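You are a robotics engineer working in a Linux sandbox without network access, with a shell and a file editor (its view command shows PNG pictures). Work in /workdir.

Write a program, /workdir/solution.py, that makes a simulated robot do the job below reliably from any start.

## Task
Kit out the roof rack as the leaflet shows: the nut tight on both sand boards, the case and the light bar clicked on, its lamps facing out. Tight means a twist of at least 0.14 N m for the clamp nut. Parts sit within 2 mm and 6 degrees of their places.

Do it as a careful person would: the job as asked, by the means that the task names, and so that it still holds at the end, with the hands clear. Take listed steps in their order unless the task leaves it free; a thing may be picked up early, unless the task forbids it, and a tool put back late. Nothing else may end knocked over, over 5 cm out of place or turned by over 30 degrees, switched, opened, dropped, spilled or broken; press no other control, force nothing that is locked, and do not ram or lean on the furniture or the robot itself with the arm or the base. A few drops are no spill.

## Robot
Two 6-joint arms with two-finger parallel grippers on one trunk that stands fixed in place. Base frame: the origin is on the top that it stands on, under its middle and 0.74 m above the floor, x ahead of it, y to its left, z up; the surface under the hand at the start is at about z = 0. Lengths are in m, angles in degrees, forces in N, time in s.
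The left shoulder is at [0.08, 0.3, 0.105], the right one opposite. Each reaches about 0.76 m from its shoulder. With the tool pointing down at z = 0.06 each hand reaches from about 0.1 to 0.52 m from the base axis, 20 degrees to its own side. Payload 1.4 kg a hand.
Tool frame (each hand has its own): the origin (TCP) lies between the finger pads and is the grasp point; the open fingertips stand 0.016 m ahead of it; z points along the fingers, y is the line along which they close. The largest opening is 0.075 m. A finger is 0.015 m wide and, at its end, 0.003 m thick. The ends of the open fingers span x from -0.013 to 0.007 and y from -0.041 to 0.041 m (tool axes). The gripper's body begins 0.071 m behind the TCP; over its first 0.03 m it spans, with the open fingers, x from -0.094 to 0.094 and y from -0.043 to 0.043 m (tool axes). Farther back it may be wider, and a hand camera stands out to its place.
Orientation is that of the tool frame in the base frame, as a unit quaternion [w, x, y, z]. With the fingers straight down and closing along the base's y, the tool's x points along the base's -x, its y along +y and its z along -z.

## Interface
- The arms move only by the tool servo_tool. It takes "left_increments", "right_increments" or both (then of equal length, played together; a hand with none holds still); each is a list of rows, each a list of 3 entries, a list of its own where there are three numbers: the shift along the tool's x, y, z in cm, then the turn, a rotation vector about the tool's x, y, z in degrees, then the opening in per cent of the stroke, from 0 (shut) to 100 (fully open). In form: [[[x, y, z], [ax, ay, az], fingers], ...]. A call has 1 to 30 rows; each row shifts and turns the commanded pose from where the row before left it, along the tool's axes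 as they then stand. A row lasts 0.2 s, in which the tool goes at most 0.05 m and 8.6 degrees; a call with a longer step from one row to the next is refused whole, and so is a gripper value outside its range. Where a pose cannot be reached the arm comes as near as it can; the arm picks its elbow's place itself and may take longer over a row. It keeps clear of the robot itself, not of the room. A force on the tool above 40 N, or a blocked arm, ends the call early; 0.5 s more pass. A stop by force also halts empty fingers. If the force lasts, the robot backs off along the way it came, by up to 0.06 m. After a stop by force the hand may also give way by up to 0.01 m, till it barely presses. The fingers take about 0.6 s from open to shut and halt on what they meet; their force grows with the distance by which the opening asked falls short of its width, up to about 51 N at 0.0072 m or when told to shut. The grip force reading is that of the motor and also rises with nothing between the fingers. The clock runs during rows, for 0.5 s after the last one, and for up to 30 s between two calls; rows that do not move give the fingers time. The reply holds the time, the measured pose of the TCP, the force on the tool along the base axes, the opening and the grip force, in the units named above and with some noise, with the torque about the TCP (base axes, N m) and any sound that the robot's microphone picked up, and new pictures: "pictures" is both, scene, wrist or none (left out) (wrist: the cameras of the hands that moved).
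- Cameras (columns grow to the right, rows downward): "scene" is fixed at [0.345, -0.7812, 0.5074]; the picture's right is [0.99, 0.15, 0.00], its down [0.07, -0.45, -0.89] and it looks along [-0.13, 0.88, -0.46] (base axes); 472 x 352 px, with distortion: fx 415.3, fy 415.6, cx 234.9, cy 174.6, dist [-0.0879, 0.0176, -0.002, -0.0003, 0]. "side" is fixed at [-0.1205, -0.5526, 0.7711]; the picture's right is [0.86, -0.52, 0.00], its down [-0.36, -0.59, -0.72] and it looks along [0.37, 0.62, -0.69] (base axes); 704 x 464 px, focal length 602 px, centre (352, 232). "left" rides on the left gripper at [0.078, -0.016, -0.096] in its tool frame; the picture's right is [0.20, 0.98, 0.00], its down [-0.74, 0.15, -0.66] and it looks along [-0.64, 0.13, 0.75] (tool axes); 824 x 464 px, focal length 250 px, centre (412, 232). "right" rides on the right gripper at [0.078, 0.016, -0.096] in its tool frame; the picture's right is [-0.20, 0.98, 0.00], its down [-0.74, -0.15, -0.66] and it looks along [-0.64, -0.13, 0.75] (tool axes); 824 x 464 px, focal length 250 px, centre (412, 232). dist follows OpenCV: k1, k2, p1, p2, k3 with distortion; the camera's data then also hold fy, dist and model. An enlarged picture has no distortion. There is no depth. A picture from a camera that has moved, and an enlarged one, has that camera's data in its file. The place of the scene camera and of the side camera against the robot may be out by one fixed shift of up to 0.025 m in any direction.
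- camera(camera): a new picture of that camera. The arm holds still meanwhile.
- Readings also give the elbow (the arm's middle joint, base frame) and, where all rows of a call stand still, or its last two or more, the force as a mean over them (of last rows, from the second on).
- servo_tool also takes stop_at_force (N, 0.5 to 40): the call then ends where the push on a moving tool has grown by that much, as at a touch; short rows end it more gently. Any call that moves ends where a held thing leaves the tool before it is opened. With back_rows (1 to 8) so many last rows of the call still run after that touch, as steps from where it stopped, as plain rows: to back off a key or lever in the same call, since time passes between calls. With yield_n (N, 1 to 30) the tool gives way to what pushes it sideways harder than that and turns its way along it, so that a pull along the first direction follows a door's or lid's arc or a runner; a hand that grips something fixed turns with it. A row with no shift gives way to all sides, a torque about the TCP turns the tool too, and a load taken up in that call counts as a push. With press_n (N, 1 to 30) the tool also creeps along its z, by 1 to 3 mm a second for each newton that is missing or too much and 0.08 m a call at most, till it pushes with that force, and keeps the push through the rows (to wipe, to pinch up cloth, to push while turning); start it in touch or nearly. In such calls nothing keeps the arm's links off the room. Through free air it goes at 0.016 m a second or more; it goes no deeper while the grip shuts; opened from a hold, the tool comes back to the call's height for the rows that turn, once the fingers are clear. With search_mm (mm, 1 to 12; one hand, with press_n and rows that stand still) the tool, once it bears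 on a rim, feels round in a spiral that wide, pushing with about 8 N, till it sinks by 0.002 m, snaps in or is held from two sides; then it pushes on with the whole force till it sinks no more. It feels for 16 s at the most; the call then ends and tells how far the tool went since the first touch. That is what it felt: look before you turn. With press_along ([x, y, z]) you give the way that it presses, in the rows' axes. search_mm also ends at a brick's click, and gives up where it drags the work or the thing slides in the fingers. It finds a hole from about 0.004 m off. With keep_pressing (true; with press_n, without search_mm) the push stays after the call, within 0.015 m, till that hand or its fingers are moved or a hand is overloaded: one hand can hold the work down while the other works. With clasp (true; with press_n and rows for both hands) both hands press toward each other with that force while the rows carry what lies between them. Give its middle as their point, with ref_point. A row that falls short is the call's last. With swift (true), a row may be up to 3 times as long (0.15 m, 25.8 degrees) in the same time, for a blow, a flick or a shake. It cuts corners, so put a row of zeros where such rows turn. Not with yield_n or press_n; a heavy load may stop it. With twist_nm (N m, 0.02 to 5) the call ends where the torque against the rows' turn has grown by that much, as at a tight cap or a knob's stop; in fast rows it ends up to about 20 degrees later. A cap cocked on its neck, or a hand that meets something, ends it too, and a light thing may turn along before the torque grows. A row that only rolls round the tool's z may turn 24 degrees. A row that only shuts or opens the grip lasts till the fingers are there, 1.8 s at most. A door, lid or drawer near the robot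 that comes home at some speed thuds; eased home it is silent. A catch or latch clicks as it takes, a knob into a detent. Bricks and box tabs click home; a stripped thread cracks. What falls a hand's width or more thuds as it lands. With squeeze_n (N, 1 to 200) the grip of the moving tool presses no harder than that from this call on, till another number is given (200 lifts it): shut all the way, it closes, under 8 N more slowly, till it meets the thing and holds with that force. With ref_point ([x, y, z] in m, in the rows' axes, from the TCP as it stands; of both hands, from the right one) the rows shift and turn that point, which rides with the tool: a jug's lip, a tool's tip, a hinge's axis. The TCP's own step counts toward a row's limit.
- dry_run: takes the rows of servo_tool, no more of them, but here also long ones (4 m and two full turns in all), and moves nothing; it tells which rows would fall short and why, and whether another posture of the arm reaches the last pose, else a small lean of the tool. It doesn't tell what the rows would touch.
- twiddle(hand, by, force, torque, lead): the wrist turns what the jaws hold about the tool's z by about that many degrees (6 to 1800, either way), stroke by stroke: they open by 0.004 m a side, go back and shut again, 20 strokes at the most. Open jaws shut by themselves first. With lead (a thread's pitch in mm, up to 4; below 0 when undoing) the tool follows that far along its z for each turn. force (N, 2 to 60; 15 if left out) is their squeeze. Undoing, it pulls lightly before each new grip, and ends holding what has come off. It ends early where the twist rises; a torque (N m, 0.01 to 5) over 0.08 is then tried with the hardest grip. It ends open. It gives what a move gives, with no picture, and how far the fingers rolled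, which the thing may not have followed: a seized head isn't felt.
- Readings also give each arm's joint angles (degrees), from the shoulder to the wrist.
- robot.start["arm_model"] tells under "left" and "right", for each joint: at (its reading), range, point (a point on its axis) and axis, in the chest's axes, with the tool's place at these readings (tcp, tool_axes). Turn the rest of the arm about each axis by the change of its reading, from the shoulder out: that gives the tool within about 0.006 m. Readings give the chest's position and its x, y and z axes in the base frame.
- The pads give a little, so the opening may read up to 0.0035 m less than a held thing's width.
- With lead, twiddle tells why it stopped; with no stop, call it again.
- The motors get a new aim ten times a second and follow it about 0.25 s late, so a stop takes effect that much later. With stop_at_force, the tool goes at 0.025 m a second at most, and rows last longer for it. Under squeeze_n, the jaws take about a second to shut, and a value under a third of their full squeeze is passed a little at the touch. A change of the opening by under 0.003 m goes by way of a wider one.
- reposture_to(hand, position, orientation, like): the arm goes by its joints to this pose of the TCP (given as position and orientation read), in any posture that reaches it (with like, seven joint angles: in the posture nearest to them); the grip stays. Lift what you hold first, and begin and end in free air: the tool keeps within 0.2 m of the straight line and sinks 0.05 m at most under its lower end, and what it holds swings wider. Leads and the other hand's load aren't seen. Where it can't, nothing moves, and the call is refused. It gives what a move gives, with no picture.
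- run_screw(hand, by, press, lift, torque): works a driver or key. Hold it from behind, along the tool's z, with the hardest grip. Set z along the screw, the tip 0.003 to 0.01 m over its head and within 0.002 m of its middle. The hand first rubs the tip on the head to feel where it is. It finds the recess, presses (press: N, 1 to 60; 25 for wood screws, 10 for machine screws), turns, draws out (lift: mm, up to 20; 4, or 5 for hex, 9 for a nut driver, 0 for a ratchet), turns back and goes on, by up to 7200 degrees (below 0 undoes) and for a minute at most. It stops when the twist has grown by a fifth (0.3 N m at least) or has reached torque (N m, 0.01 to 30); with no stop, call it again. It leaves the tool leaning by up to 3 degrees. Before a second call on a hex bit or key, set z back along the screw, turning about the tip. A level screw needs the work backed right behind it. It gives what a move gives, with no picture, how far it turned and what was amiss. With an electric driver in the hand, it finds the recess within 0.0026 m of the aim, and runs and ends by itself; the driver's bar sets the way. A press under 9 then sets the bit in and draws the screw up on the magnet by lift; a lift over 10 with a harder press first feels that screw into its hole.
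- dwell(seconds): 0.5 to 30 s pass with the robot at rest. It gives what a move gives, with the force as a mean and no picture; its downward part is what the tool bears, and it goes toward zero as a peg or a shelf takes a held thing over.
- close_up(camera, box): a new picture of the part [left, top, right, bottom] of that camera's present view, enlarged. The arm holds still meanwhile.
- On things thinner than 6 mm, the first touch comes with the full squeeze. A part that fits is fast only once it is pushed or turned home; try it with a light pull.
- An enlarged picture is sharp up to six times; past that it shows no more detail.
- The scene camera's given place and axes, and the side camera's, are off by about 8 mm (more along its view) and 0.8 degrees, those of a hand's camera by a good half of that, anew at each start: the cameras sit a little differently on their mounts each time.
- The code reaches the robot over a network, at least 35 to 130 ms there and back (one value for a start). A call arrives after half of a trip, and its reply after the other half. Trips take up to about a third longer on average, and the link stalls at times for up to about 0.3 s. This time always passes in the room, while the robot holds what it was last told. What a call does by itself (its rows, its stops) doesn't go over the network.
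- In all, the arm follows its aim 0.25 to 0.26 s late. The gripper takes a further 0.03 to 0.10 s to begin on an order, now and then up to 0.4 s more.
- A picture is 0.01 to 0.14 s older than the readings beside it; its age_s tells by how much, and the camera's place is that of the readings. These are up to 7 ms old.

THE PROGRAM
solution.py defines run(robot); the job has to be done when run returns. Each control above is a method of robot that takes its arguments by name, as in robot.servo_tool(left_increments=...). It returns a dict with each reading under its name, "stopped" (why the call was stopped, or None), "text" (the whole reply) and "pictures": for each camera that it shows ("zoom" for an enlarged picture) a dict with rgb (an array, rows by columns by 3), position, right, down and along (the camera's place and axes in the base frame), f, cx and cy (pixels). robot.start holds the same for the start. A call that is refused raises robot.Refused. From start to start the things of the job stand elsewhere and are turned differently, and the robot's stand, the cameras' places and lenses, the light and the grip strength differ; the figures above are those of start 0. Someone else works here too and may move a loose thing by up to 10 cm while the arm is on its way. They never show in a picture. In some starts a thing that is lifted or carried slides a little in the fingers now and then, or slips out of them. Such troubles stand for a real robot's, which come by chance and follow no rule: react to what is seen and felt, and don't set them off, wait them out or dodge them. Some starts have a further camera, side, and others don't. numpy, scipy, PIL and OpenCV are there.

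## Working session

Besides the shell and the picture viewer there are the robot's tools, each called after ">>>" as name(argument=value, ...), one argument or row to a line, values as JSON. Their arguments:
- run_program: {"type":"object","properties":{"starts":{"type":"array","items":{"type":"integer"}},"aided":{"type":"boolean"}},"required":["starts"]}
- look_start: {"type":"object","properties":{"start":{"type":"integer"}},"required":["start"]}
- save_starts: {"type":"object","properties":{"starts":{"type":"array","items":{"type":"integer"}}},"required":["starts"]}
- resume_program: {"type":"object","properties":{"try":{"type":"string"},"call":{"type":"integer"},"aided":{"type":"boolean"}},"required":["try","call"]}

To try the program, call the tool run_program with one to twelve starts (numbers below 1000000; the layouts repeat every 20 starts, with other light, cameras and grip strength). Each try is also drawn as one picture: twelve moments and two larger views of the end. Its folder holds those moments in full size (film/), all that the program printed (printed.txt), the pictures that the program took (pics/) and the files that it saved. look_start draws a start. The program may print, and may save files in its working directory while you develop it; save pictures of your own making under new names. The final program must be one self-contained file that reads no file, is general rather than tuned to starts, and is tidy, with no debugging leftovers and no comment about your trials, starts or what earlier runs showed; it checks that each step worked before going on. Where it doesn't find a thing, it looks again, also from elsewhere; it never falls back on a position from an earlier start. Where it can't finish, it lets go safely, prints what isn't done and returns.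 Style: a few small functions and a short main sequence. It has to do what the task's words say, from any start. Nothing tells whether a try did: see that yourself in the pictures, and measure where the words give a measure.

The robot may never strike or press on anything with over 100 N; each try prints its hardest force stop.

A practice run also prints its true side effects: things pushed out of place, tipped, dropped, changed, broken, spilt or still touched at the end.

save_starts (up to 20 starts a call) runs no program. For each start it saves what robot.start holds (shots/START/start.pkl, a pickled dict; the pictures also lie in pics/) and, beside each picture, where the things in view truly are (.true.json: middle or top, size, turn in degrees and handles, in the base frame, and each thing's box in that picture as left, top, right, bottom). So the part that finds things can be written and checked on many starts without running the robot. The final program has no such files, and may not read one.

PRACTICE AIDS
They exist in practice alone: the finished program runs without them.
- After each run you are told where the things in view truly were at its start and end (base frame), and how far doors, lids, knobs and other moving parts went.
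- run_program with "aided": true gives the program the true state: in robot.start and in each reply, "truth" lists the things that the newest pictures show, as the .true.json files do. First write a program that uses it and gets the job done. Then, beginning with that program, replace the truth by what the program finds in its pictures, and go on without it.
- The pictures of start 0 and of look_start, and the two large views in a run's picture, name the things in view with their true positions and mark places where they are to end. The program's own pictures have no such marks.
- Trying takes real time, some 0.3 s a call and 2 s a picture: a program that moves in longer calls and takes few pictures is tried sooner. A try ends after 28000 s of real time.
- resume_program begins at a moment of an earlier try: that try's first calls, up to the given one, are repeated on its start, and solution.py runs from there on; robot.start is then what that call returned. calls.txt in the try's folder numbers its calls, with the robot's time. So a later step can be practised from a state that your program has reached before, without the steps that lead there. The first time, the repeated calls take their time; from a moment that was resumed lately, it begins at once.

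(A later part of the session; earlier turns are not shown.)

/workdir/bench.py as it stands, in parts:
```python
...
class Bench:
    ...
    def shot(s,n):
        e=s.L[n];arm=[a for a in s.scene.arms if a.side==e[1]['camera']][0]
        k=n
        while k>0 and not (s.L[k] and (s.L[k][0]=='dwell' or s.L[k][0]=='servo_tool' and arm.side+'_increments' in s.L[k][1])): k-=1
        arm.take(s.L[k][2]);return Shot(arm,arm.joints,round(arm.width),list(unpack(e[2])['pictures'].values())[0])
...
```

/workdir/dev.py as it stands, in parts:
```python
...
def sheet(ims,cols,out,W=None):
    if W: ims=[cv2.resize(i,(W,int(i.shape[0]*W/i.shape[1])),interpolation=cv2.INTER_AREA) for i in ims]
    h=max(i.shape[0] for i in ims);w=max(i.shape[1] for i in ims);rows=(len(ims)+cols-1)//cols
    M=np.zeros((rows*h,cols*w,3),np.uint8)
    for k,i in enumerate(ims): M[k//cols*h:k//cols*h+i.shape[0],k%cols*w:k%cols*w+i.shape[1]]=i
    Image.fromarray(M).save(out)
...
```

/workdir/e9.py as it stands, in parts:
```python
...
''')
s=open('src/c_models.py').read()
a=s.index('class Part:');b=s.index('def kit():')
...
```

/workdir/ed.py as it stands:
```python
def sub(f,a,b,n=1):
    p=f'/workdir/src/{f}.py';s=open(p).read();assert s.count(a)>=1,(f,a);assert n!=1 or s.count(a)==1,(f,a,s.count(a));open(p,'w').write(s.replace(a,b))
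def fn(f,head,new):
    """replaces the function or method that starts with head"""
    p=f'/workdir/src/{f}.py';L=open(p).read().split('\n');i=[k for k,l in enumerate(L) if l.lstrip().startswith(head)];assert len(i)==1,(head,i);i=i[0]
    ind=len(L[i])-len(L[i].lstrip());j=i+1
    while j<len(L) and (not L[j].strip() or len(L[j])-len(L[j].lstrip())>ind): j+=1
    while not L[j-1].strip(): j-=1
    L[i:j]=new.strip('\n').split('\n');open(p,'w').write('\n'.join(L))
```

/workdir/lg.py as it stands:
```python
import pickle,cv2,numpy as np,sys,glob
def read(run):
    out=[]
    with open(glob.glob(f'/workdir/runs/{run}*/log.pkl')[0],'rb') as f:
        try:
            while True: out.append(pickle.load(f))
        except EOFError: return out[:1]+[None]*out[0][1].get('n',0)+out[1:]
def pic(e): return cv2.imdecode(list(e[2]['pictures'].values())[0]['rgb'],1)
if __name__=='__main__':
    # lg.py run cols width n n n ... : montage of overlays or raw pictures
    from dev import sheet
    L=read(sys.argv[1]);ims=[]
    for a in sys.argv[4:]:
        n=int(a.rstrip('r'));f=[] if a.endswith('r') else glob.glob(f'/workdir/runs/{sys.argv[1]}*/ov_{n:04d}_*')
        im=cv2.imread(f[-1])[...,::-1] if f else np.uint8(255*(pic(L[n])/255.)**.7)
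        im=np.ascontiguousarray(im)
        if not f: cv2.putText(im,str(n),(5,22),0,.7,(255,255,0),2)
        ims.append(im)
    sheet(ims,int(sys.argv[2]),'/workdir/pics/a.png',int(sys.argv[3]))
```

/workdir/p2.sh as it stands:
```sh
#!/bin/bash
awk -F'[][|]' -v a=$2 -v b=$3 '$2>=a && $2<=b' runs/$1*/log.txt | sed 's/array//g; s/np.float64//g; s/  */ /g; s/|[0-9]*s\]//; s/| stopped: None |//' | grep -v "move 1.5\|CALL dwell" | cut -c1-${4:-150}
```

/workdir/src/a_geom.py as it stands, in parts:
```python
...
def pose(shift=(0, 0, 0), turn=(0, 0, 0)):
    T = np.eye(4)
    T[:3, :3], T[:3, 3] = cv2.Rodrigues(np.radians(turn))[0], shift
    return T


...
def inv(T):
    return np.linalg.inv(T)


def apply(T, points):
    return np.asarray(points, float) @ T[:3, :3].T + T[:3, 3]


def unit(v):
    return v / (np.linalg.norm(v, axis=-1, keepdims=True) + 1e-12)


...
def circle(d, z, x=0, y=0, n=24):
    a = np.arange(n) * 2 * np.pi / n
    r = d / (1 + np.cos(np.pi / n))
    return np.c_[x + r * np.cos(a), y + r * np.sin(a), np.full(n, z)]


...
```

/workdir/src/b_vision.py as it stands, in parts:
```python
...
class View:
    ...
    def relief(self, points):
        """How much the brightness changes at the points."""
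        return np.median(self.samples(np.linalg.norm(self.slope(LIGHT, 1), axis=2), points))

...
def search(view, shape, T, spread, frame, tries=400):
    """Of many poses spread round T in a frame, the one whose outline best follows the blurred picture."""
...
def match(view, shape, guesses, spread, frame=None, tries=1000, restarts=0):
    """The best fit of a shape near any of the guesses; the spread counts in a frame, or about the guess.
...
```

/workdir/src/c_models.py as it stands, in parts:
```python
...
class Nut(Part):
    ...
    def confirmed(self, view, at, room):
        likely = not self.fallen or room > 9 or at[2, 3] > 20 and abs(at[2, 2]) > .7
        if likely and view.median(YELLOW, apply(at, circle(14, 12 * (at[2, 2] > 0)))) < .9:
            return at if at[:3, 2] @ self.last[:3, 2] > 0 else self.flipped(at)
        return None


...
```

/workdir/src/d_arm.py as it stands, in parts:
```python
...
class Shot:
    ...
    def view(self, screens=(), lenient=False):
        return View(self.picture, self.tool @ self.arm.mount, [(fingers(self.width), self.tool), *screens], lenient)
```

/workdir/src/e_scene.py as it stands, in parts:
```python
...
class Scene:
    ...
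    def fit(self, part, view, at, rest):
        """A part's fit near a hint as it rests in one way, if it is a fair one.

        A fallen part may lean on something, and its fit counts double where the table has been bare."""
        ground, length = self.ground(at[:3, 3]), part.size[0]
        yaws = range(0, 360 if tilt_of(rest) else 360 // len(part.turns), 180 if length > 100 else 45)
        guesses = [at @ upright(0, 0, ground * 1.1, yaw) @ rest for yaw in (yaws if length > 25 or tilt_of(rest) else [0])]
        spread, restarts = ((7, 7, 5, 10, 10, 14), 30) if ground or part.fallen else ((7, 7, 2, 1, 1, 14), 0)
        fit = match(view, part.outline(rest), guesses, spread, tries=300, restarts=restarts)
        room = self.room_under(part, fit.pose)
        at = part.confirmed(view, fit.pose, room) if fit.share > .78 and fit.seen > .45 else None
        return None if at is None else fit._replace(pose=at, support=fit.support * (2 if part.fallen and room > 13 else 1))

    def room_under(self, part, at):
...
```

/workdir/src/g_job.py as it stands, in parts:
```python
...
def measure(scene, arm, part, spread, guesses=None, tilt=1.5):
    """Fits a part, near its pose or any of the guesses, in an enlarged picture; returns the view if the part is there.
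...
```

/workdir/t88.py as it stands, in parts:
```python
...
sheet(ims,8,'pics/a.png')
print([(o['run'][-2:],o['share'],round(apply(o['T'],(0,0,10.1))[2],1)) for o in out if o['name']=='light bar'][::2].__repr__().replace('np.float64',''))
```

>>> run_program(
  starts=[62,63,64,65,70,72,73,74,76],
  aided=true,
)

```text
start 62: the program ran to its end; ended at 1082 s after 563 calls; force stops 0; side effects: none; picture: runs/040_start62/film.png
truly, at the start (base frame, m): sand board middle [0.26, 0.261, 0.017], turned -5.0 degrees; sand board middle [0.256, 0.204, 0.017], turned -5.0 degrees; model jerry can middle [0.095, -0.123, 0.024], turned -157.0 degrees; model jerry can middle [-0.069, -0.139, 0.024], turned -109.0 degrees; model extinguisher middle [0.375, 0.007, 0.022], turned -66.0 degrees; clamp nut middle [0.117, 0.151, 0.006], turned 61.0 degrees; model cargo case middle [0.271, -0.287, 0.015], turned 95.0 degrees; light bar middle [0.372, 0.189, 0.011], turned -19.0 degrees; board rest middle [0.258, 0.232, 0.007], turned -5.0 degrees; spur gear middle [0.251, 0.422, 0.02], turned -90.0 degrees; input gear middle [0.251, 0.498, 0.032], turned -90.0 degrees; thumb nut middle [0.323, 0.53, 0.006], turned -90.0 degrees; gear block middle [0.213, 0.46, 0.006], turned -90.0 degrees; output gear middle [0.175, 0.422, 0.027], turned -90.0 degrees; idler gear middle [0.175, 0.498, 0.027], turned -90.0 degrees; roof rack leaflet middle [0.52, -0.002, 0.133], turned -88.0 degrees
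truly, at the end (base frame, m): sand board middle [0.188, 0.035, 0.043], turned -90.0 degrees; sand board middle [0.188, 0.036, 0.037], turned -90.0 degrees; model jerry can middle [0.095, -0.123, 0.024], turned -157.0 degrees; model jerry can middle [-0.069, -0.139, 0.024], turned -109.0 degrees; model extinguisher middle [0.374, 0.005, 0.022], turned -65.0 degrees; clamp nut middle [0.419, -0.193, 0.01], turned -178.0 degrees; model cargo case middle [0.271, -0.287, 0.015], turned 95.0 degrees; light bar middle [0.385, 0.094, 0.008], turned -154.0 degrees; input gear middle [0.251, 0.498, 0.032], turned -90.0 degrees; idler gear middle [0.175, 0.498, 0.027], turned -90.0 degrees; gear block middle [0.213, 0.46, 0.006], turned -90.0 degrees; output gear middle [0.175, 0.422, 0.027], turned -90.0 degrees; spur gear middle [0.251, 0.422, 0.02], turned -90.0 degrees; thumb nut middle [0.323, 0.53, 0.006], turned -90.0 degrees; top plate middle [0.305, 0.66, 0.005], turned -87.0 degrees; gearbox leaflet middle [0.494, 0.66, 0.133], turned -90.0 degrees
drop clamp nut
the clamp nut is no longer there
drop light bar
the light bar slipped out of the fingers
[('clamp nut', False), ('light bar', False)]

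start 63: the program ran to its end; ended at 1116 s after 530 calls; force stops 0; side effects: none; picture: runs/040_start63/film.png
truly, at the start (base frame, m): sand board middle [0.258, 0.304, 0.017], turned 10.0 degrees; sand board middle [0.268, 0.247, 0.017], turned 10.0 degrees; model jerry can middle [0.252, -0.266, 0.024], turned -126.0 degrees; model jerry can middle [0.142, -0.138, 0.024], turned -113.0 degrees; model extinguisher middle [0.469, -0.271, 0.022], turned 74.0 degrees; model cool box middle [0.146, -0.241, 0.016], turned -107.0 degrees; clamp nut middle [0.207, 0.103, 0.006], turned -26.0 degrees; model cargo case middle [0.369, -0.217, 0.015], turned -170.0 degrees; light bar middle [0.436, 0.184, 0.011], turned -153.0 degrees; spur gear middle [0.351, 0.422, 0.02], turned -90.0 degrees; board rest middle [0.263, 0.276, 0.007], turned 10.0 degrees; output gear middle [0.275, 0.422, 0.027], turned -90.0 degrees; gear block middle [0.313, 0.46, 0.006], turned -90.0 degrees; input gear middle [0.351, 0.498, 0.032], turned -90.0 degrees; idler gear middle [0.275, 0.498, 0.027], turned -90.0 degrees; thumb nut middle [0.423, 0.53, 0.006], turned -90.0 degrees
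truly, at the end (base frame, m): sand board middle [0.288, 0.036, 0.043], turned -91.0 degrees; sand board middle [0.288, 0.036, 0.037], turned -90.0 degrees; model jerry can middle [0.252, -0.266, 0.024], turned -126.0 degrees; model jerry can middle [0.142, -0.138, 0.024], turned -113.0 degrees; model extinguisher middle [0.469, -0.271, 0.022], turned 74.0 degrees; model cool box middle [0.146, -0.241, 0.016], turned -107.0 degrees; clamp nut middle [0.288, 0.036, 0.052], turned 80.0 degrees; model cargo case middle [0.369, -0.217, 0.015], turned -170.0 degrees; light bar middle [0.33, 0.127, 0.04], turned -90.0 degrees; idler gear middle [0.275, 0.498, 0.027], turned -90.0 degrees; output gear middle [0.275, 0.422, 0.027], turned -90.0 degrees; input gear middle [0.351, 0.498, 0.032], turned -90.0 degrees; gear block middle [0.313, 0.46, 0.006], turned -90.0 degrees; spur gear middle [0.351, 0.422, 0.02], turned -90.0 degrees; thumb nut middle [0.423, 0.53, 0.006], turned -90.0 degrees; top plate middle [0.405, 0.66, 0.005], turned -87.0 degrees
drop clamp nut
the clamp nut is upside down
the fingers missed the clamp nut
the clamp nut is no longer there
the clamp nut is no longer there
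the clamp nut is no longer there
the fingers missed the clamp nut
a pose is out of reach
drop light bar
[('clamp nut', False), ('light bar', True)]

start 64: the program ran to its end; ended at 820 s after 488 calls; force stops 0; side effects: none; picture: runs/040_start64/film.png
truly, at the start (base frame, m): sand board middle [0.292, 0.288, 0.017], turned -19.0 degrees; sand board middle [0.273, 0.234, 0.017], turned -19.0 degrees; model jerry can middle [0.283, -0.189, 0.024], turned 136.0 degrees; model jerry can middle [0.239, -0.319, 0.024], turned -129.0 degrees; model extinguisher middle [0.468, -0.135, 0.022], turned 80.0 degrees; model cool box middle [0.148, -0.273, 0.016], turned -68.0 degrees; clamp nut middle [0.132, 0.167, 0.006], turned -43.0 degrees; model cargo case middle [0.407, -0.242, 0.015], turned 76.0 degrees; light bar middle [0.448, 0.176, 0.011], turned -161.0 degrees; board rest middle [0.282, 0.261, 0.007], turned -19.0 degrees; spur gear middle [0.351, 0.422, 0.02], turned -90.0 degrees; output gear middle [0.275, 0.422, 0.027], turned -90.0 degrees; gear block middle [0.313, 0.46, 0.006], turned -90.0 degrees; input gear middle [0.351, 0.498, 0.032], turned -90.0 degrees; idler gear middle [0.275, 0.498, 0.027], turned -90.0 degrees; thumb nut middle [0.423, 0.53, 0.006], turned -90.0 degrees
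truly, at the end (base frame, m): sand board middle [0.288, 0.035, 0.043], turned -90.0 degrees; sand board middle [0.289, 0.035, 0.037], turned -90.0 degrees; model jerry can middle [0.283, -0.189, 0.024], turned 136.0 degrees; model jerry can middle [0.239, -0.319, 0.024], turned -129.0 degrees; model extinguisher middle [0.468, -0.135, 0.022], turned 80.0 degrees; model cool box middle [0.148, -0.273, 0.016], turned -68.0 degrees; clamp nut middle [0.665, -0.219, 0.01], turned 168.0 degrees; model cargo case middle [0.407, -0.242, 0.015], turned 76.0 degrees; light bar middle [0.33, 0.127, 0.04], turned -90.0 degrees; idler gear middle [0.275, 0.498, 0.027], turned -90.0 degrees; input gear middle [0.351, 0.498, 0.032], turned -90.0 degrees; output gear middle [0.275, 0.422, 0.027], turned -90.0 degrees; gear block middle [0.313, 0.46, 0.006], turned -90.0 degrees; spur gear middle [0.351, 0.422, 0.02], turned -90.0 degrees; thumb nut middle [0.423, 0.53, 0.006], turned -90.0 degrees; top plate middle [0.405, 0.66, 0.005], turned -87.0 degrees
drop clamp nut
the right arm has no free way
drop light bar
[('clamp nut', False), ('light bar', True)]

start 65: the program ran to its end; ended at 1062 s after 591 calls; force stops 0; side effects: none; picture: runs/040_start65/film.png
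truly, at the start (base frame, m): sand board middle [0.172, -0.045, 0.017], turned -24.0 degrees; sand board middle [0.149, -0.098, 0.017], turned -24.0 degrees; model jerry can middle [0.216, -0.54, 0.024], turned -79.0 degrees; model jerry can middle [0.436, -0.468, 0.024], turned 13.0 degrees; model extinguisher middle [0.483, -0.269, 0.022], turned -101.0 degrees; model cool box middle [0.127, -0.455, 0.016], turned 50.0 degrees; clamp nut middle [0.381, -0.078, 0.006], turned -12.0 degrees; model cargo case middle [0.314, -0.499, 0.015], turned 6.0 degrees; light bar middle [0.427, 0.023, 0.011], turned -137.0 degrees; top plate middle [0.405, 0.36, 0.005], turned -87.0 degrees; thumb nut middle [0.423, 0.23, 0.006], turned -90.0 degrees; input gear middle [0.351, 0.198, 0.032], turned -90.0 degrees; idler gear middle [0.275, 0.198, 0.027], turned -90.0 degrees; gear block middle [0.313, 0.16, 0.006], turned -90.0 degrees; gearbox leaflet middle [0.594, 0.36, 0.133], turned -90.0 degrees; spur gear middle [0.351, 0.122, 0.02], turned -90.0 degrees
truly, at the end (base frame, m): sand board middle [0.288, -0.265, 0.043], turned 90.0 degrees; sand board middle [0.288, -0.265, 0.037], turned 90.0 degrees; model jerry can middle [0.216, -0.54, 0.024], turned -79.0 degrees; model jerry can middle [0.436, -0.468, 0.024], turned 13.0 degrees; model extinguisher middle [0.483, -0.269, 0.022], turned -101.0 degrees; model cool box middle [0.127, -0.455, 0.016], turned 50.0 degrees; clamp nut middle [0.288, -0.265, 0.058], turned -80.0 degrees; model cargo case middle [0.314, -0.499, 0.015], turned 6.0 degrees; light bar middle [0.388, -0.177, 0.037], turned 130.0 degrees; bearing board middle [0.31, 0.56, 0.008], turned -90.0 degrees; top plate middle [0.405, 0.36, 0.005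], turned -87.0 degrees; idler gear middle [0.275, 0.198, 0.027], turned -90.0 degrees; input gear middle [0.351, 0.198, 0.032], turned -90.0 degrees; thumb nut middle [0.423, 0.23, 0.006], turned -90.0 degrees; gearbox leaflet middle [0.594, 0.36, 0.133], turned -90.0 degrees; gear block middle [0.313, 0.16, 0.006], turned -90.0 degrees
drop clamp nut
drop light bar
the light bar is no longer there
[('clamp nut', True), ('light bar', False)]

start 70: the program ran to its end; ended at 615 s after 373 calls; force stops 0; side effects: none; picture: runs/040_start70/film.png
truly, at the start (base frame, m): sand board middle [0.226, 0.316, 0.017], turned -10.0 degrees; sand board middle [0.216, 0.259, 0.017], turned -10.0 degrees; model jerry can middle [0.357, -0.359, 0.024], turned -17.0 degrees; model jerry can middle [0.483, 0.044, 0.024], turned 116.0 degrees; model extinguisher middle [0.194, -0.139, 0.022], turned 175.0 degrees; model cool box middle [0.191, -0.039, 0.016], turned 163.0 degrees; clamp nut middle [0.349, 0.285, 0.006], turned 167.0 degrees; model cargo case middle [0.377, -0.198, 0.015], turned 118.0 degrees; light bar middle [0.43, 0.251, 0.011], turned -130.0 degrees; spur gear middle [0.351, 0.422, 0.02], turned -90.0 degrees; output gear middle [0.275, 0.422, 0.027], turned -90.0 degrees; board rest middle [0.221, 0.287, 0.007], turned -10.0 degrees; gear block middle [0.313, 0.46, 0.006], turned -90.0 degrees; input gear middle [0.351, 0.498, 0.032], turned -90.0 degrees; idler gear middle [0.275, 0.498, 0.027], turned -90.0 degrees; thumb nut middle [0.423, 0.53, 0.006], turned -90.0 degrees
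truly, at the end (base frame, m): sand board middle [0.288, 0.035, 0.043], turned -90.0 degrees; sand board middle [0.288, 0.035, 0.037], turned -90.0 degrees; model jerry can middle [0.357, -0.359, 0.024], turned -17.0 degrees; model jerry can middle [0.483, 0.044, 0.024], turned 116.0 degrees; model extinguisher middle [0.194, -0.139, 0.022], turned 175.0 degrees; model cool box middle [0.191, -0.039, 0.016], turned 163.0 degrees; clamp nut middle [0.288, 0.035, 0.058], turned -50.0 degrees; model cargo case middle [0.377, -0.198, 0.015], turned 118.0 degrees; light bar middle [0.369, 0.203, 0.008], turned 81.0 degrees; output gear middle [0.275, 0.422, 0.027], turned -90.0 degrees; gear block middle [0.313, 0.46, 0.006], turned -90.0 degrees; spur gear middle [0.351, 0.422, 0.02], turned -90.0 degrees; orange t-shirt middle [0.2, -0.753, 0.026]; board rest middle [0.221, 0.287, 0.007], turned -10.0 degrees; gearbox leaflet middle [0.594, 0.66, 0.133], turned -90.0 degrees
drop clamp nut
drop light bar
[('clamp nut', True), ('light bar', False)]

start 72: the program ran to its end; ended at 752 s after 475 calls; force stops 0; side effects: none; picture: runs/040_start72/film.png
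truly, at the start (base frame, m): sand board middle [0.255, 0.419, 0.017], turned -21.0 degrees; sand board middle [0.234, 0.365, 0.017], turned -21.0 degrees; model jerry can middle [0.06, -0.113, 0.024], turned 6.0 degrees; model jerry can middle [0.46, 0.063, 0.024], turned 150.0 degrees; model extinguisher middle [0.286, -0.202, 0.022], turned -175.0 degrees; model cool box middle [0.406, -0.27, 0.016], turned -158.0 degrees; clamp nut middle [0.234, 0.275, 0.006], turned 57.0 degrees; model cargo case middle [0.461, -0.121, 0.015], turned 1.0 degrees; light bar middle [0.465, 0.222, 0.011], turned 155.0 degrees; board rest middle [0.244, 0.392, 0.007], turned -21.0 degrees; spur gear middle [0.351, 0.522, 0.02], turned -90.0 degrees; roof rack leaflet middle [0.62, 0.146, 0.133], turned -91.0 degrees; output gear middle [0.275, 0.522, 0.027], turned -90.0 degrees; gear block middle [0.313, 0.56, 0.006], turned -90.0 degrees; input gear middle [0.351, 0.598, 0.032], turned -90.0 degrees; idler gear middle [0.275, 0.598, 0.027], turned -90.0 degrees
truly, at the end (base frame, m): sand board middle [0.288, 0.135, 0.037], turned -90.0 degrees; sand board middle [0.288, 0.135, 0.043], turned -90.0 degrees; model jerry can middle [0.06, -0.113, 0.024], turned 6.0 degrees; model jerry can middle [0.46, 0.063, 0.024], turned 150.0 degrees; model extinguisher middle [0.286, -0.202, 0.022], turned -175.0 degrees; model cool box middle [0.406, -0.27, 0.016], turned -158.0 degrees; clamp nut middle [0.288, 0.135, 0.058], turned 88.0 degrees; model cargo case middle [0.461, -0.121, 0.015], turned 1.0 degrees; light bar middle [0.33, 0.227, 0.04], turned -90.0 degrees; output gear middle [0.275, 0.522, 0.027], turned -90.0 degrees; idler gear middle [0.275, 0.598, 0.027],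 turned -90.0 degrees; gear block middle [0.313, 0.56, 0.006], turned -90.0 degrees; spur gear middle [0.351, 0.522, 0.02], turned -90.0 degrees; input gear middle [0.351, 0.598, 0.032], turned -90.0 degrees; board rest middle [0.242, 0.395, 0.007], turned -23.0 degrees; orange t-shirt middle [0.2, -0.653, 0.026]
drop clamp nut
drop light bar
[('clamp nut', True), ('light bar', True)]

start 73: the program ran to its end; ended at 1518 s after 816 calls; force stops 2, the hardest at 40 N; side effects: none; picture: runs/040_start73/film.png
truly, at the start (base frame, m): sand board middle [0.288, 0.18, 0.017], turned 16.0 degrees; sand board middle [0.304, 0.124, 0.017], turned 16.0 degrees; model jerry can middle [0.162, -0.158, 0.024], turned 168.0 degrees; model jerry can middle [0.393, -0.449, 0.024], turned -69.0 degrees; model extinguisher middle [0.182, -0.211, 0.022], turned 130.0 degrees; model cool box middle [0.214, -0.311, 0.016], turned -108.0 degrees; clamp nut middle [0.451, -0.115, 0.006], turned -148.0 degrees; model cargo case middle [0.409, -0.305, 0.015], turned -84.0 degrees; light bar middle [0.464, 0.082, 0.011], turned 169.0 degrees; spur gear middle [0.351, 0.322, 0.02], turned -90.0 degrees; input gear middle [0.351, 0.398, 0.032], turned -90.0 degrees; gear block middle [0.313, 0.36, 0.006], turned -90.0 degrees; output gear middle [0.275, 0.322, 0.027], turned -90.0 degrees; thumb nut middle [0.423, 0.43, 0.006], turned -90.0 degrees; idler gear middle [0.275, 0.398, 0.027], turned -90.0 degrees; board rest middle [0.296, 0.152, 0.007], turned 16.0 degrees
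truly, at the end (base frame, m): sand board middle [0.288, -0.065, 0.037], turned -90.0 degrees; sand board middle [0.288, -0.065, 0.043], turned -90.0 degrees; model jerry can middle [0.162, -0.158, 0.024], turned 168.0 degrees; model jerry can middle [0.393, -0.449, 0.024], turned -69.0 degrees; model extinguisher middle [0.182, -0.211, 0.022], turned 130.0 degrees; model cool box middle [0.214, -0.311, 0.016], turned -108.0 degrees; clamp nut middle [0.464, 0.078, 0.006], turned -135.0 degrees; model cargo case middle [0.409, -0.305, 0.015], turned -84.0 degrees; light bar middle [0.33, 0.027, 0.04], turned -90.0 degrees; idler gear middle [0.275, 0.398, 0.027], turned -90.0 degrees; input gear middle [0.351, 0.398, 0.032], turned -90.0 degrees; top plate middle [0.405, 0.56, 0.005], turned -87.0 degrees; gear block middle [0.313, 0.36, 0.006], turned -90.0 degrees; output gear middle [0.275, 0.322, 0.027], turned -90.0 degrees; thumb nut middle [0.423, 0.43, 0.006], turned -90.0 degrees; spur gear middle [0.351, 0.322, 0.02], turned -90.0 degrees
drop clamp nut
the fingers missed the clamp nut
the clamp nut is no longer there
the right arm was stopped: stopped in row 2 (right hand): the force on the tool passed its limit at 40 N (the readings are from after the stop); the commanded pose is now the measured one
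drop light bar
the light bar is no longer there
the light bar slipped out of the fingers
the left arm was stopped: stopped in row 7 (left hand): the force on the tool passed its limit at 40 N (the readings are from after the stop); the commanded pose is now the measured one
[('clamp nut', False), ('light bar', True)]

start 74: the program ran to its end; ended at 914 s after 532 calls; force stops 0; side effects: none; picture: runs/040_start74/film.png
truly, at the start (base frame, m): sand board middle [0.255, 0.317, 0.017], turned -27.0 degrees; sand board middle [0.229, 0.266, 0.017], turned -27.0 degrees; model jerry can middle [0.342, -0.217, 0.024], turned 130.0 degrees; model jerry can middle [0.253, -0.322, 0.024], turned 153.0 degrees; model extinguisher middle [0.417, 0.026, 0.022], turned 6.0 degrees; model cool box middle [0.133, -0.075, 0.016], turned -160.0 degrees; clamp nut middle [0.171, 0.164, 0.006], turned -20.0 degrees; model cargo case middle [0.136, -0.164, 0.015], turned -153.0 degrees; light bar middle [0.51, 0.211, 0.011], turned -94.0 degrees; spur gear middle [0.301, 0.422, 0.02], turned -90.0 degrees; board rest middle [0.242, 0.291, 0.007], turned -27.0 degrees; output gear middle [0.225, 0.422, 0.027], turned -90.0 degrees; gear block middle [0.263, 0.46, 0.006], turned -90.0 degrees; input gear middle [0.301, 0.498, 0.032], turned -90.0 degrees; thumb nut middle [0.373, 0.53, 0.006], turned -90.0 degrees; idler gear middle [0.225, 0.498, 0.027], turned -90.0 degrees
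truly, at the end (base frame, m): sand board middle [0.237, 0.036, 0.043], turned -90.0 degrees; sand board middle [0.238, 0.035, 0.037], turned -90.0 degrees; model jerry can middle [0.342, -0.217, 0.024], turned 130.0 degrees; model jerry can middle [0.253, -0.322, 0.024], turned 153.0 degrees; model extinguisher middle [0.417, 0.026, 0.022], turned 6.0 degrees; model cool box middle [0.133, -0.075, 0.016], turned -160.0 degrees; clamp nut middle [0.238, 0.035, 0.058], turned 117.0 degrees; model cargo case middle [0.136, -0.164, 0.015], turned -153.0 degrees; light bar middle [0.28, 0.127, 0.04], turned -90.0 degrees; idler gear middle [0.225, 0.498, 0.027], turned -90.0 degrees; input gear middle [0.301, 0.498, 0.032], turned -90.0 degrees; output gear middle [0.225, 0.422, 0.027], turned -90.0 degrees; gear block middle [0.263, 0.46, 0.006], turned -90.0 degrees; spur gear middle [0.301, 0.422, 0.02], turned -90.0 degrees; top plate middle [0.355, 0.66, 0.005], turned -87.0 degrees; board rest middle [0.242, 0.291, 0.007], turned -27.0 degrees
drop clamp nut
the fingers missed the clamp nut
drop light bar
[('clamp nut', True), ('light bar', True)]

start 76: the program ran to its end; ended at 680 s after 380 calls; force stops 0; side effects: none; picture: runs/040_start76/film.png
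truly, at the start (base frame, m): sand board middle [0.206, 0.156, 0.017], turned -6.0 degrees; sand board middle [0.2, 0.098, 0.017], turned -6.0 degrees; model jerry can middle [0.435, -0.325, 0.024], turned -5.0 degrees; model jerry can middle [0.328, -0.483, 0.024], turned 30.0 degrees; model extinguisher middle [0.303, -0.35, 0.022], turned 32.0 degrees; model cool box middle [0.168, -0.327, 0.016], turned 11.0 degrees; clamp nut middle [0.424, 0.053, 0.006], turned 53.0 degrees; model cargo case middle [0.168, -0.225, 0.015], turned -100.0 degrees; light bar middle [0.374, 0.1, 0.011], turned -93.0 degrees; spur gear middle [0.351, 0.272, 0.02], turned -90.0 degrees; input gear middle [0.351, 0.348, 0.032], turned -90.0 degrees; gear block middle [0.313, 0.31, 0.006], turned -90.0 degrees; thumb nut middle [0.423, 0.38, 0.006], turned -90.0 degrees; output gear middle [0.275, 0.272, 0.027], turned -90.0 degrees; idler gear middle [0.275, 0.348, 0.027], turned -90.0 degrees; top plate middle [0.405, 0.51, 0.005], turned -87.0 degrees
truly, at the end (base frame, m): sand board middle [0.288, -0.116, 0.043], turned -90.0 degrees; sand board middle [0.288, -0.116, 0.037], turned 90.0 degrees; model jerry can middle [0.435, -0.325, 0.024], turned -5.0 degrees; model jerry can middle [0.328, -0.483, 0.024], turned 30.0 degrees; model extinguisher middle [0.303, -0.35, 0.022], turned 32.0 degrees; model cool box middle [0.168, -0.327, 0.016], turned 11.0 degrees; clamp nut middle [0.288, -0.115, 0.058], turned 23.0 degrees; model cargo case middle [0.168, -0.225, 0.015], turned -100.0 degrees; light bar middle [0.33, -0.023, 0.04], turned -90.0 degrees; idler gear middle [0.275, 0.348, 0.027], turned -90.0 degrees; top plate middle [0.405, 0.51, 0.005], turned -87.0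 degrees; input gear middle [0.351, 0.348, 0.032], turned -90.0 degrees; bearing board middle [0.31, 0.71, 0.008], turned -90.0 degrees; gear block middle [0.313, 0.31, 0.006], turned -90.0 degrees; output gear middle [0.275, 0.272, 0.027], turned -90.0 degrees; thumb nut middle [0.423, 0.38, 0.006], turned -90.0 degrees
the clamp nut is no longer there
drop clamp nut
drop light bar
the light bar is no longer there
[('clamp nut', True), ('light bar', True)]
```

```bash
cd /workdir; cp -r src old/src_040; for s in 62 63 64 65 70 72 73 74 76; do echo "== $s"; awk '/MOUNT light/{exit} {print}' runs/040_start$s/log.txt | awk '/DROPPED/{f=1} f' | grep -h "FOUND\|DRAG\|  ! \|PLAN" | grep -v "drop " | sed 's/array//g; s/np.float64//g; s/  */ /g; s/|[0-9]*s\]//; s/clamp nut//; s/\.[0-9]\([] ,]\)/\1/g; s/PLAN *\[[^]]*\]/PLAN/; s/[()]//g' | cut -c1-130 | head -24; done
```

```text
== 62
[411 FOUND [228 -89 44. 66. 65 68] tilt 86 TRUTH [411, [ 419., -193., 10.], -178, 90]
[411 PLAN -9 'right', [ -0, 11, 6, -68, -70. , -68], [ 260, -191, 9, 70, 67, 67]
[415 ! pick the  is no longer there
== 63
[202 FOUND [229 75 -0. -1 1 -0] tilt 2 TRUTH [202, [229., 73., 6.], -121, 180]
[202 PLAN 13 'right', [ -4. , 0. , 19, -34, 0. , 176], [291, 39. , 46. , 0. , 0. , 121]
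[283 ! tighten the  is upside down
[302 FOUND [363 -27 46 83 -82 -58] tilt 109 TRUTH [302, [288., 36., 52.], 80, 180]
[302 PLAN -11 'right', [ -0. , 11, 1, -80, 80, 61], [ 196, -124, 13. , 35, -129. , -91]
[319 ! pick the fingers missed the 
[327 FOUND [356 -18 48 92 -94 -48] tilt 124 TRUTH [327, [288., 36., 52.], 80, 180]
[327 PLAN -10 'right', [ 0, 11, 9, -57, 58, 74], [ 338. , -303, 5, 0. , 61, 169]
[330 ! pick the  is no longer there
[348 FOUND [327 -67 40. 63 -62 -72] tilt 81 TRUTH [348, [288., 36., 52.], 80, 180]
[348 PLAN -inf None
[348 DRAG  [327 -67 40. 63 -62 -72] 18 'right', [324, -67, 66, 0. , -0. , 90], [30. , 0, 0. ]
[370 FOUND [331 -77 48. 73 -72 -65] tilt 96 TRUTH [370, [288., 36., 52.], 80, 180]
[370 PLAN 4 'right', [ 0. , 10, 12, -46, 46, 80], [ 446. , -195, 5, 0. , 61, 169]
[373 ! pick the  is no longer there
[385 FOUND [328 -68 41 72 -72 -65] tilt 95 TRUTH [385, [288., 36., 52.], 80, 180]
[385 PLAN -inf None
[385 DRAG  [328 -68 41 72 -72 -65] 17 'right', [323, -68, 67, 0. , -0. , 91], [30. , 0, 0. ]
[404 FOUND [328 -65 52 84 -84 -55] tilt 112 TRUTH [404, [288., 36., 52.], 80, 180]
[404 PLAN 2 'left', [ 0, 10, 12, -45, 47, 79], [194. , 92, 5, 0. , 61, 169]
[408 ! pick the  is no longer there
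[423 FOUND [333 -75 51 71 -66 -70] tilt 90 TRUTH [423, [288., 36., 52.], 80, 180]
[423 PLAN 5 'left', [ -0, 10, 12, -45, -47, -78], [158. , -80, 5, 40. , 0. , 0. ]
[442 ! pick the fingers missed the 
== 64
[404 ! travel the right arm has no free way
[404 ! inspect the right arm has no free way
[404 ! find the right arm has no free way
[404 ! find the right arm has no free way
== 65
[312 FOUND [ 362 -109 -3. 1 -1 -1] tilt 2 TRUTH [312, [ 364., -116., 6.], -23, 0]
[312 PLAN 19 'right', [-0. , -0. , 18, 0. , -0. , 60. ], [ 290, -262, 46. , 0. , 0. , -59]
== 70
[203 FOUND [329 131 28 0 -0 -0] tilt 0 TRUTH [203, [322., 127., 35.], 67, 0]
[203 PLAN 17 'left', [ -0. , 0. , 18, -0. , -0. , -30. ], [ 297, 38, 46. , -0. , -0. , -119. ]
== 72
[306 FOUND [254 327 -1 13 -8 11] tilt 16 TRUTH [306, [257., 327., 8.], 71, 17]
[306 PLAN 14 'left', [ -0, 2. , 19, -7. , -10, -66], [283, 131, 46. , 0. , 0. , 29]
== 73
[209 FOUND [478 157 5 65 65. 71] tilt 85 TRUTH [209, [394., 18., 39.], 155, 90]
[209 PLAN -inf None
[209 DRAG  [478 157 5 65 65. 71] 23 'left', [482, 157, 31, -0. , -0. , -90. ], [-55. , 0, 0. ]
[331 FOUND [ 330 -115 44 54 52 78] tilt 69 TRUTH [331, [394., 18., 39.], 155, 90]
[331 PLAN 11 'right', [ 0, 10, 12, -47, -46, -81], [190, -85, 5, 24. , 41, 114]
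[350 ! pick the fingers missed the 
[358 FOUND [ 345 -122. 56 77 67 64] tilt 95 TRUTH [358, [394., 18., 39.], 155, 90]
[358 PLAN -5 'right', [ -5, 10. , 9, -40, -67. , -52], [ 334, -406, 5, 36, 20, 57]
[361 ! pick the  is no longer there
[383 FOUND [ 363 -130 51 70 -86 -55] tilt 105 TRUTH [383, [394., 18., 39.], 155, 90]
[383 PLAN 3 'right', [ 1, 10. , 12, -41, 49, 71], [ 266. , -339, 5, 0. , 61, 169]
[383 DRAG  [ 363 -130 51 70 -86 -55] 22 'right', [ 358, -130, 76, 0. , -0. , 86], [29, -2. , 0. ]
[620 FOUND [ 379 -133 36 67 -69 -70] tilt 89 TRUTH [620, [394., 18., 39.], 155, 90]
[620 PLAN -inf None
[620 DRAG  [ 379 -133 36 67 -69 -70] 8 'right', [ 373, -133, 62, 0. , -0. , 27], [-38, 70, 0. ]
== 74
[308 FOUND [230 124 49. 57 58 76] tilt 75 TRUTH [308, [297., 130., 35.], 30, 180]
[308 PLAN 12 'left', [ -0, 10, 12, -46, -46, -80], [154, 61, 5, 36, 20, 57]
[323 ! pick the fingers missed the 
[335 FOUND [327 24 31 65 -64 -71. ] tilt 84 TRUTH [335, [297., 130., 35.], 30, 180]
[335 PLAN -inf None
[335 DRAG  [327 24 31 65 -64 -71. ] -18 'left', [321, 24, 57, -0. , -0. , -46], [-30. , -0, 0. ]
[369 FOUND [ 297 133 42 -0. -179 -1] tilt 179 TRUTH [369, [297., 130., 35.], 30, 180]
[369 PLAN -2 'left', [ -1, 7, -6, -88, -108, -37], [369. , 273, 12, 59, 102, 81]
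[398 FOUND [368 273 10 51 89 91] tilt 88 TRUTH [398, [374., 268., 10.], -61, 90]
[398 PLAN 5 'left', [ -0. , 11, 9, -58. , -58, -75], [406, 205, 5, 36, 20, 57]
[427 FOUND [399 212 -3 -0 -0 0] tilt 1 TRUTH [427, [400., 204., 6.], -154, 0]
[427 PLAN 19 'left', [ -0. , 0. , 18, -0. , -0. , -30. ], [240, 37, 46. , 0. , 0. , -89]
== 76
[226 FOUND [481 47 -2 0 0 -0] tilt 1 TRUTH [226, [469., 61., 6.], 56, 0]
[226 PLAN 14 'left', [ -3, 2. , 19, -5, -21, -29], [ 296, -123, 46. , 0. , 0. , -31]
```

```bash
cd /workdir && python3 - <<'E'
import glob,cv2,numpy as np,re
from dev import sheet
ims=[]
for s,ns in ((62,[411]),(63,[302,327,348,370,404]),(73,[209,331,358,620]),(74,[308,335,369,398]),(70,[203]),(72,[306])):
    for n in ns:
        fs=[f for f in sorted(glob.glob(f'runs/040_start{s}/ov_*measure.jpg')) if int(f.split('ov_')[1][:4])<=n]
        k=int(fs[-1].split('ov_')[1][:4]);im=cv2.imread(fs[-1])[...,::-1][:,150:680].copy()
        l=[l for l in open(f'runs/040_start{s}/log.txt') if l.startswith(f'[{k}|') and 'measure' in l][-1]
        cv2.putText(im,f"{s}/{k} "+re.search(r'share (.*?) \[',l)[1],(5,30),0,.9,(255,255,0),2);ims.append(im)
sheet(ims,4,'pics/a.png',330)
E
./p2.sh 040_start63 280 302 150 | grep -v CALL | tail -12
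```

```text
[282 move 3 miss [ -4.4 7.1 -14.6]
[283 move 3 miss [ 1.4 0.9 -3.8]
[283 ! tighten the clamp nut is upside down
[283 #### MOUNT clamp nut
[294 measure share 0.61 n 43 seen 1.00 [353.8 -59. 39.2 57.3 61.5 75.6] False
[294 = inspect 
[300 measure share 0.81 n 34 seen 0.63 [363.6 -28.5 45.6 83.6 -82.3 -58.7] True
[302 rack share 0.89 n 621 seen 0.55
[302 = inspect right
[302 FOUND [363.3 -27.4 46.7 83.9 -82.3 -58.3] tilt 109 TRUTH [(302, ([288., 36., 52.]), 80.0, 180)]
[302 PLAN clamp nut [363.3 -27.4 46.7 83.9 -82.3 -58.3] -11.1 ('right', ([ -0. , 11.3, 1.6, -80.2, 80.1, 61.6]), ([ 196.9, -124.8, 13. , 35.8, -129. ,
```

View /workdir/pics/a.png

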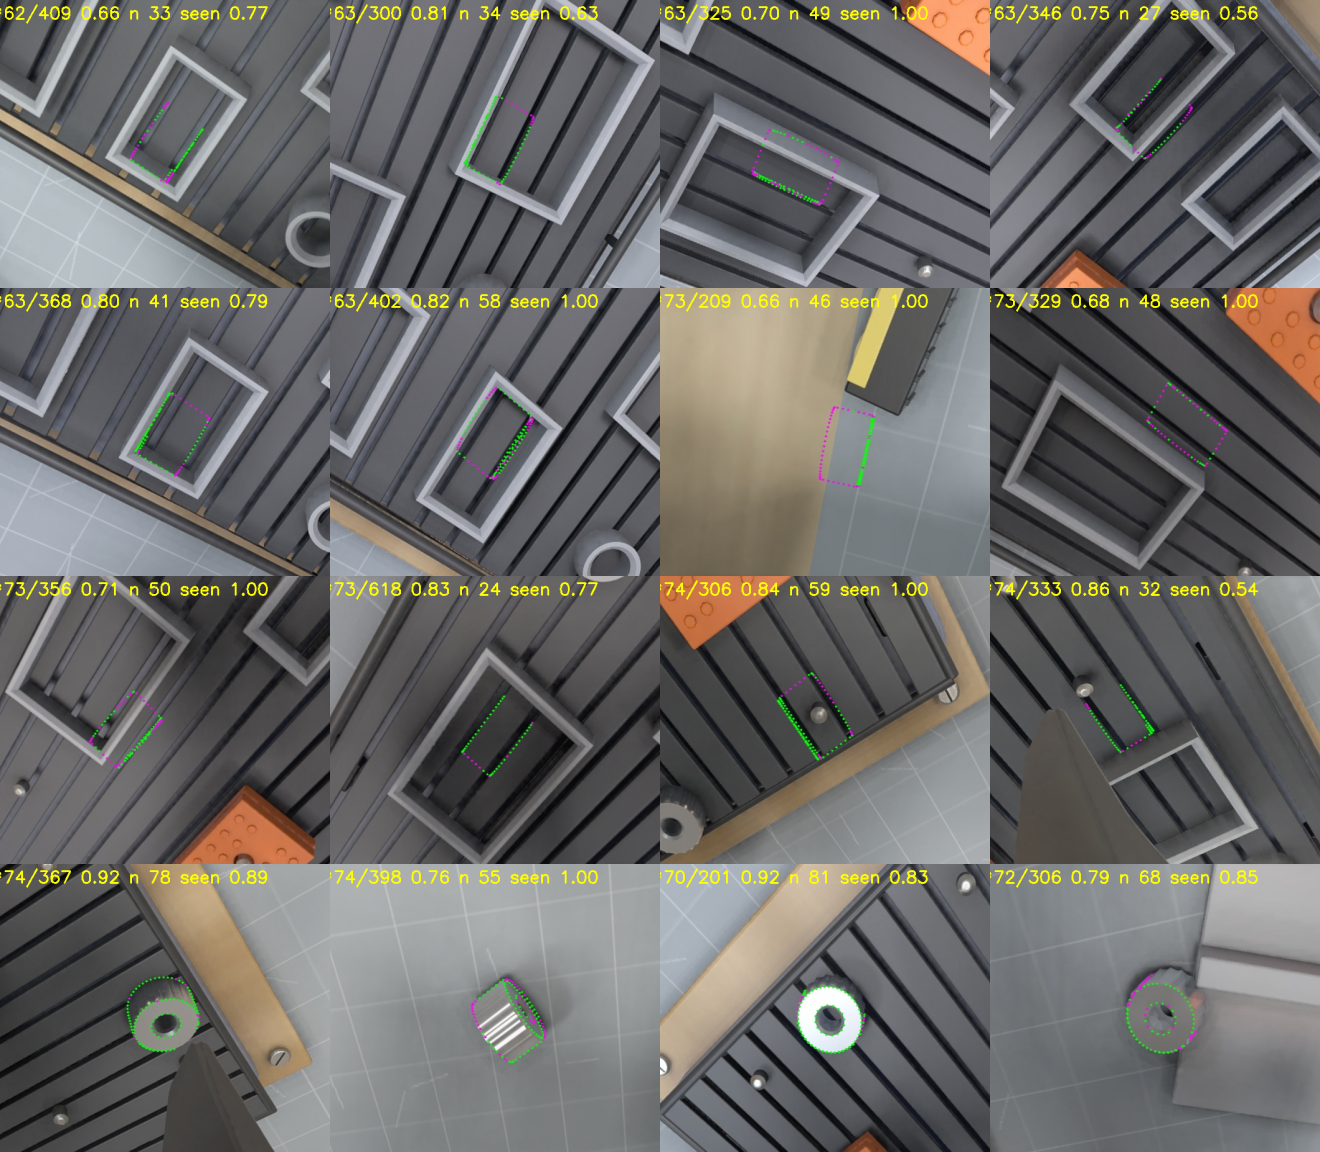

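```bash
cd /workdir && python3 - <<'E'
from ed import *
sub('c_models','''        likely = not self.fallen or room > 9 or at[2, 3] > 20 and abs(at[2, 2]) > .7
''','''        likely = not self.fallen or (abs(at[2, 2]) > .7 if at[2, 3] > 20 else room > 9)
''')
sub('e_scene','''        return None if at is None else fit._replace(pose=at, support=fit.support * (2 if part.fallen and room > 13 else 1))
''','''        new = part.fallen and room > 13 and not ground
        return None if at is None else fit._replace(pose=at, support=fit.support * (2 if new else 1))
''')
E
cat > t96.py <<'E'
from bench import *
import re,sys
def rim(view,at):
    ring=np.vstack([circle(19.5,z,n=60) for z in (4,6,8)]);eye=apply(inv(at),view.camera[:3,3])
    return view.relief(apply(at,ring[ring[:,:2]@unit(eye[:2])>6]))
for run in sys.argv[1:]:
    log=open(f'runs/{run}/log.txt').read().split('\n');B=None;name=''
    snaps=sorted(int(f.split('_')[-1][:-4]) for f in glob.glob(f'runs/{run}/snap_*'));out=[]
    for l in log:
        if 'MOUNT' in l: name=l
        if 'nut' in name and (m:=re.match(r'\[(\d+).*measure share (\S+).*\[(.*?)\] True',l)):
            v=np.array(m[3].split(),float);T=pose(v[:3],v[3:])
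            if abs(T[2,2])>.7: continue
            B=B or Bench(run,snaps[0]);n=int(m[1]);view=B.shot(n).view()
            tr=[t for t in B.L[n][2].get('truth') or () if t['name']=='clamp nut']
            ok=bool(tr) and np.linalg.norm(np.multiply(tr[0]['centre'],1000)-T[:3,3])<22
            out.append(f"{'TRUE' if ok else 'f'}{'R' if T[2,3]>20 else ''}:{rim(view,T):.2f}")
    print(run,*out,flush=True)
E
export OMP_NUM_THREADS=1; timeout 250 python3 t96.py 037_start67 037_start72 037_start73 037_start76 040_start73 040_start74 040_start62 040_start64; grep -l "RESULT clamp" runs/037*/log.txt; for s in 62 65 72 73 74; do echo $s $(grep "MOUNT clamp\|DROPPED clamp\|= inspect" runs/040_start$s/log.txt | awk '/DROPPED/{f=1} f' | sed 's/|.*s\]//; s/ clamp.*//; s/#//g' | head -9 | tr -d '\n'); done
```

```text
037_start67 TRUE:0.18 TRUE:0.30 TRUE:0.36 TRUE:0.19 TRUE:0.22
037_start72 TRUE:0.46 TRUE:0.17 TRUE:0.21 TRUE:0.16 TRUE:0.21
037_start73 TRUE:0.25 TRUE:0.18 TRUE:0.22 TRUE:0.21 TRUE:0.25
037_start76
040_start73 f:0.03 f:0.10 f:0.09 fR:0.09 fR:0.15 fR:0.08 fR:0.15 fR:0.36 fR:0.10 fR:0.09 fR:0.10 fR:0.09 fR:0.17 fR:0.06 fR:0.14 fR:0.08
040_start74 fR:0.08 fR:0.11 fR:0.13 fR:0.08 fR:0.07 fR:0.07 fR:0.05 fR:0.08 fR:0.08 TRUE:0.34 TRUE:0.25 TRUE:0.29
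040_start62 TRUE:0.31 TRUE:0.25 fR:0.06
040_start64
runs/037_start67/log.txt
runs/037_start72/log.txt
runs/037_start73/log.txt
62 [193 DROPPED[193 MOUNT[203 = inspect [214 = inspect [302 = inspect [308 = inspect [399 = inspect [411 = inspect right[421 = inspect left
65 [290 DROPPED[290 MOUNT[301 = inspect [312 = inspect right[357 = inspect left[394 = inspect right[412 = inspect right[429 = inspect [437 = inspect right
72 [199 DROPPED[199 MOUNT[205 = inspect [216 = inspect [306 = inspect left[355 = inspect left[385 = inspect left[403 = inspect left[422 = inspect left
73 [198 DROPPED[198 MOUNT[209 = inspect left[222 MOUNT[232 = inspect [238 = inspect [331 = inspect right[350 MOUNT[358 = inspect right
74 [195 DROPPED[195 MOUNT[206 = inspect [216 = inspect [308 = inspect left[323 MOUNT[335 = inspect left[356 MOUNT[369 = inspect left
```

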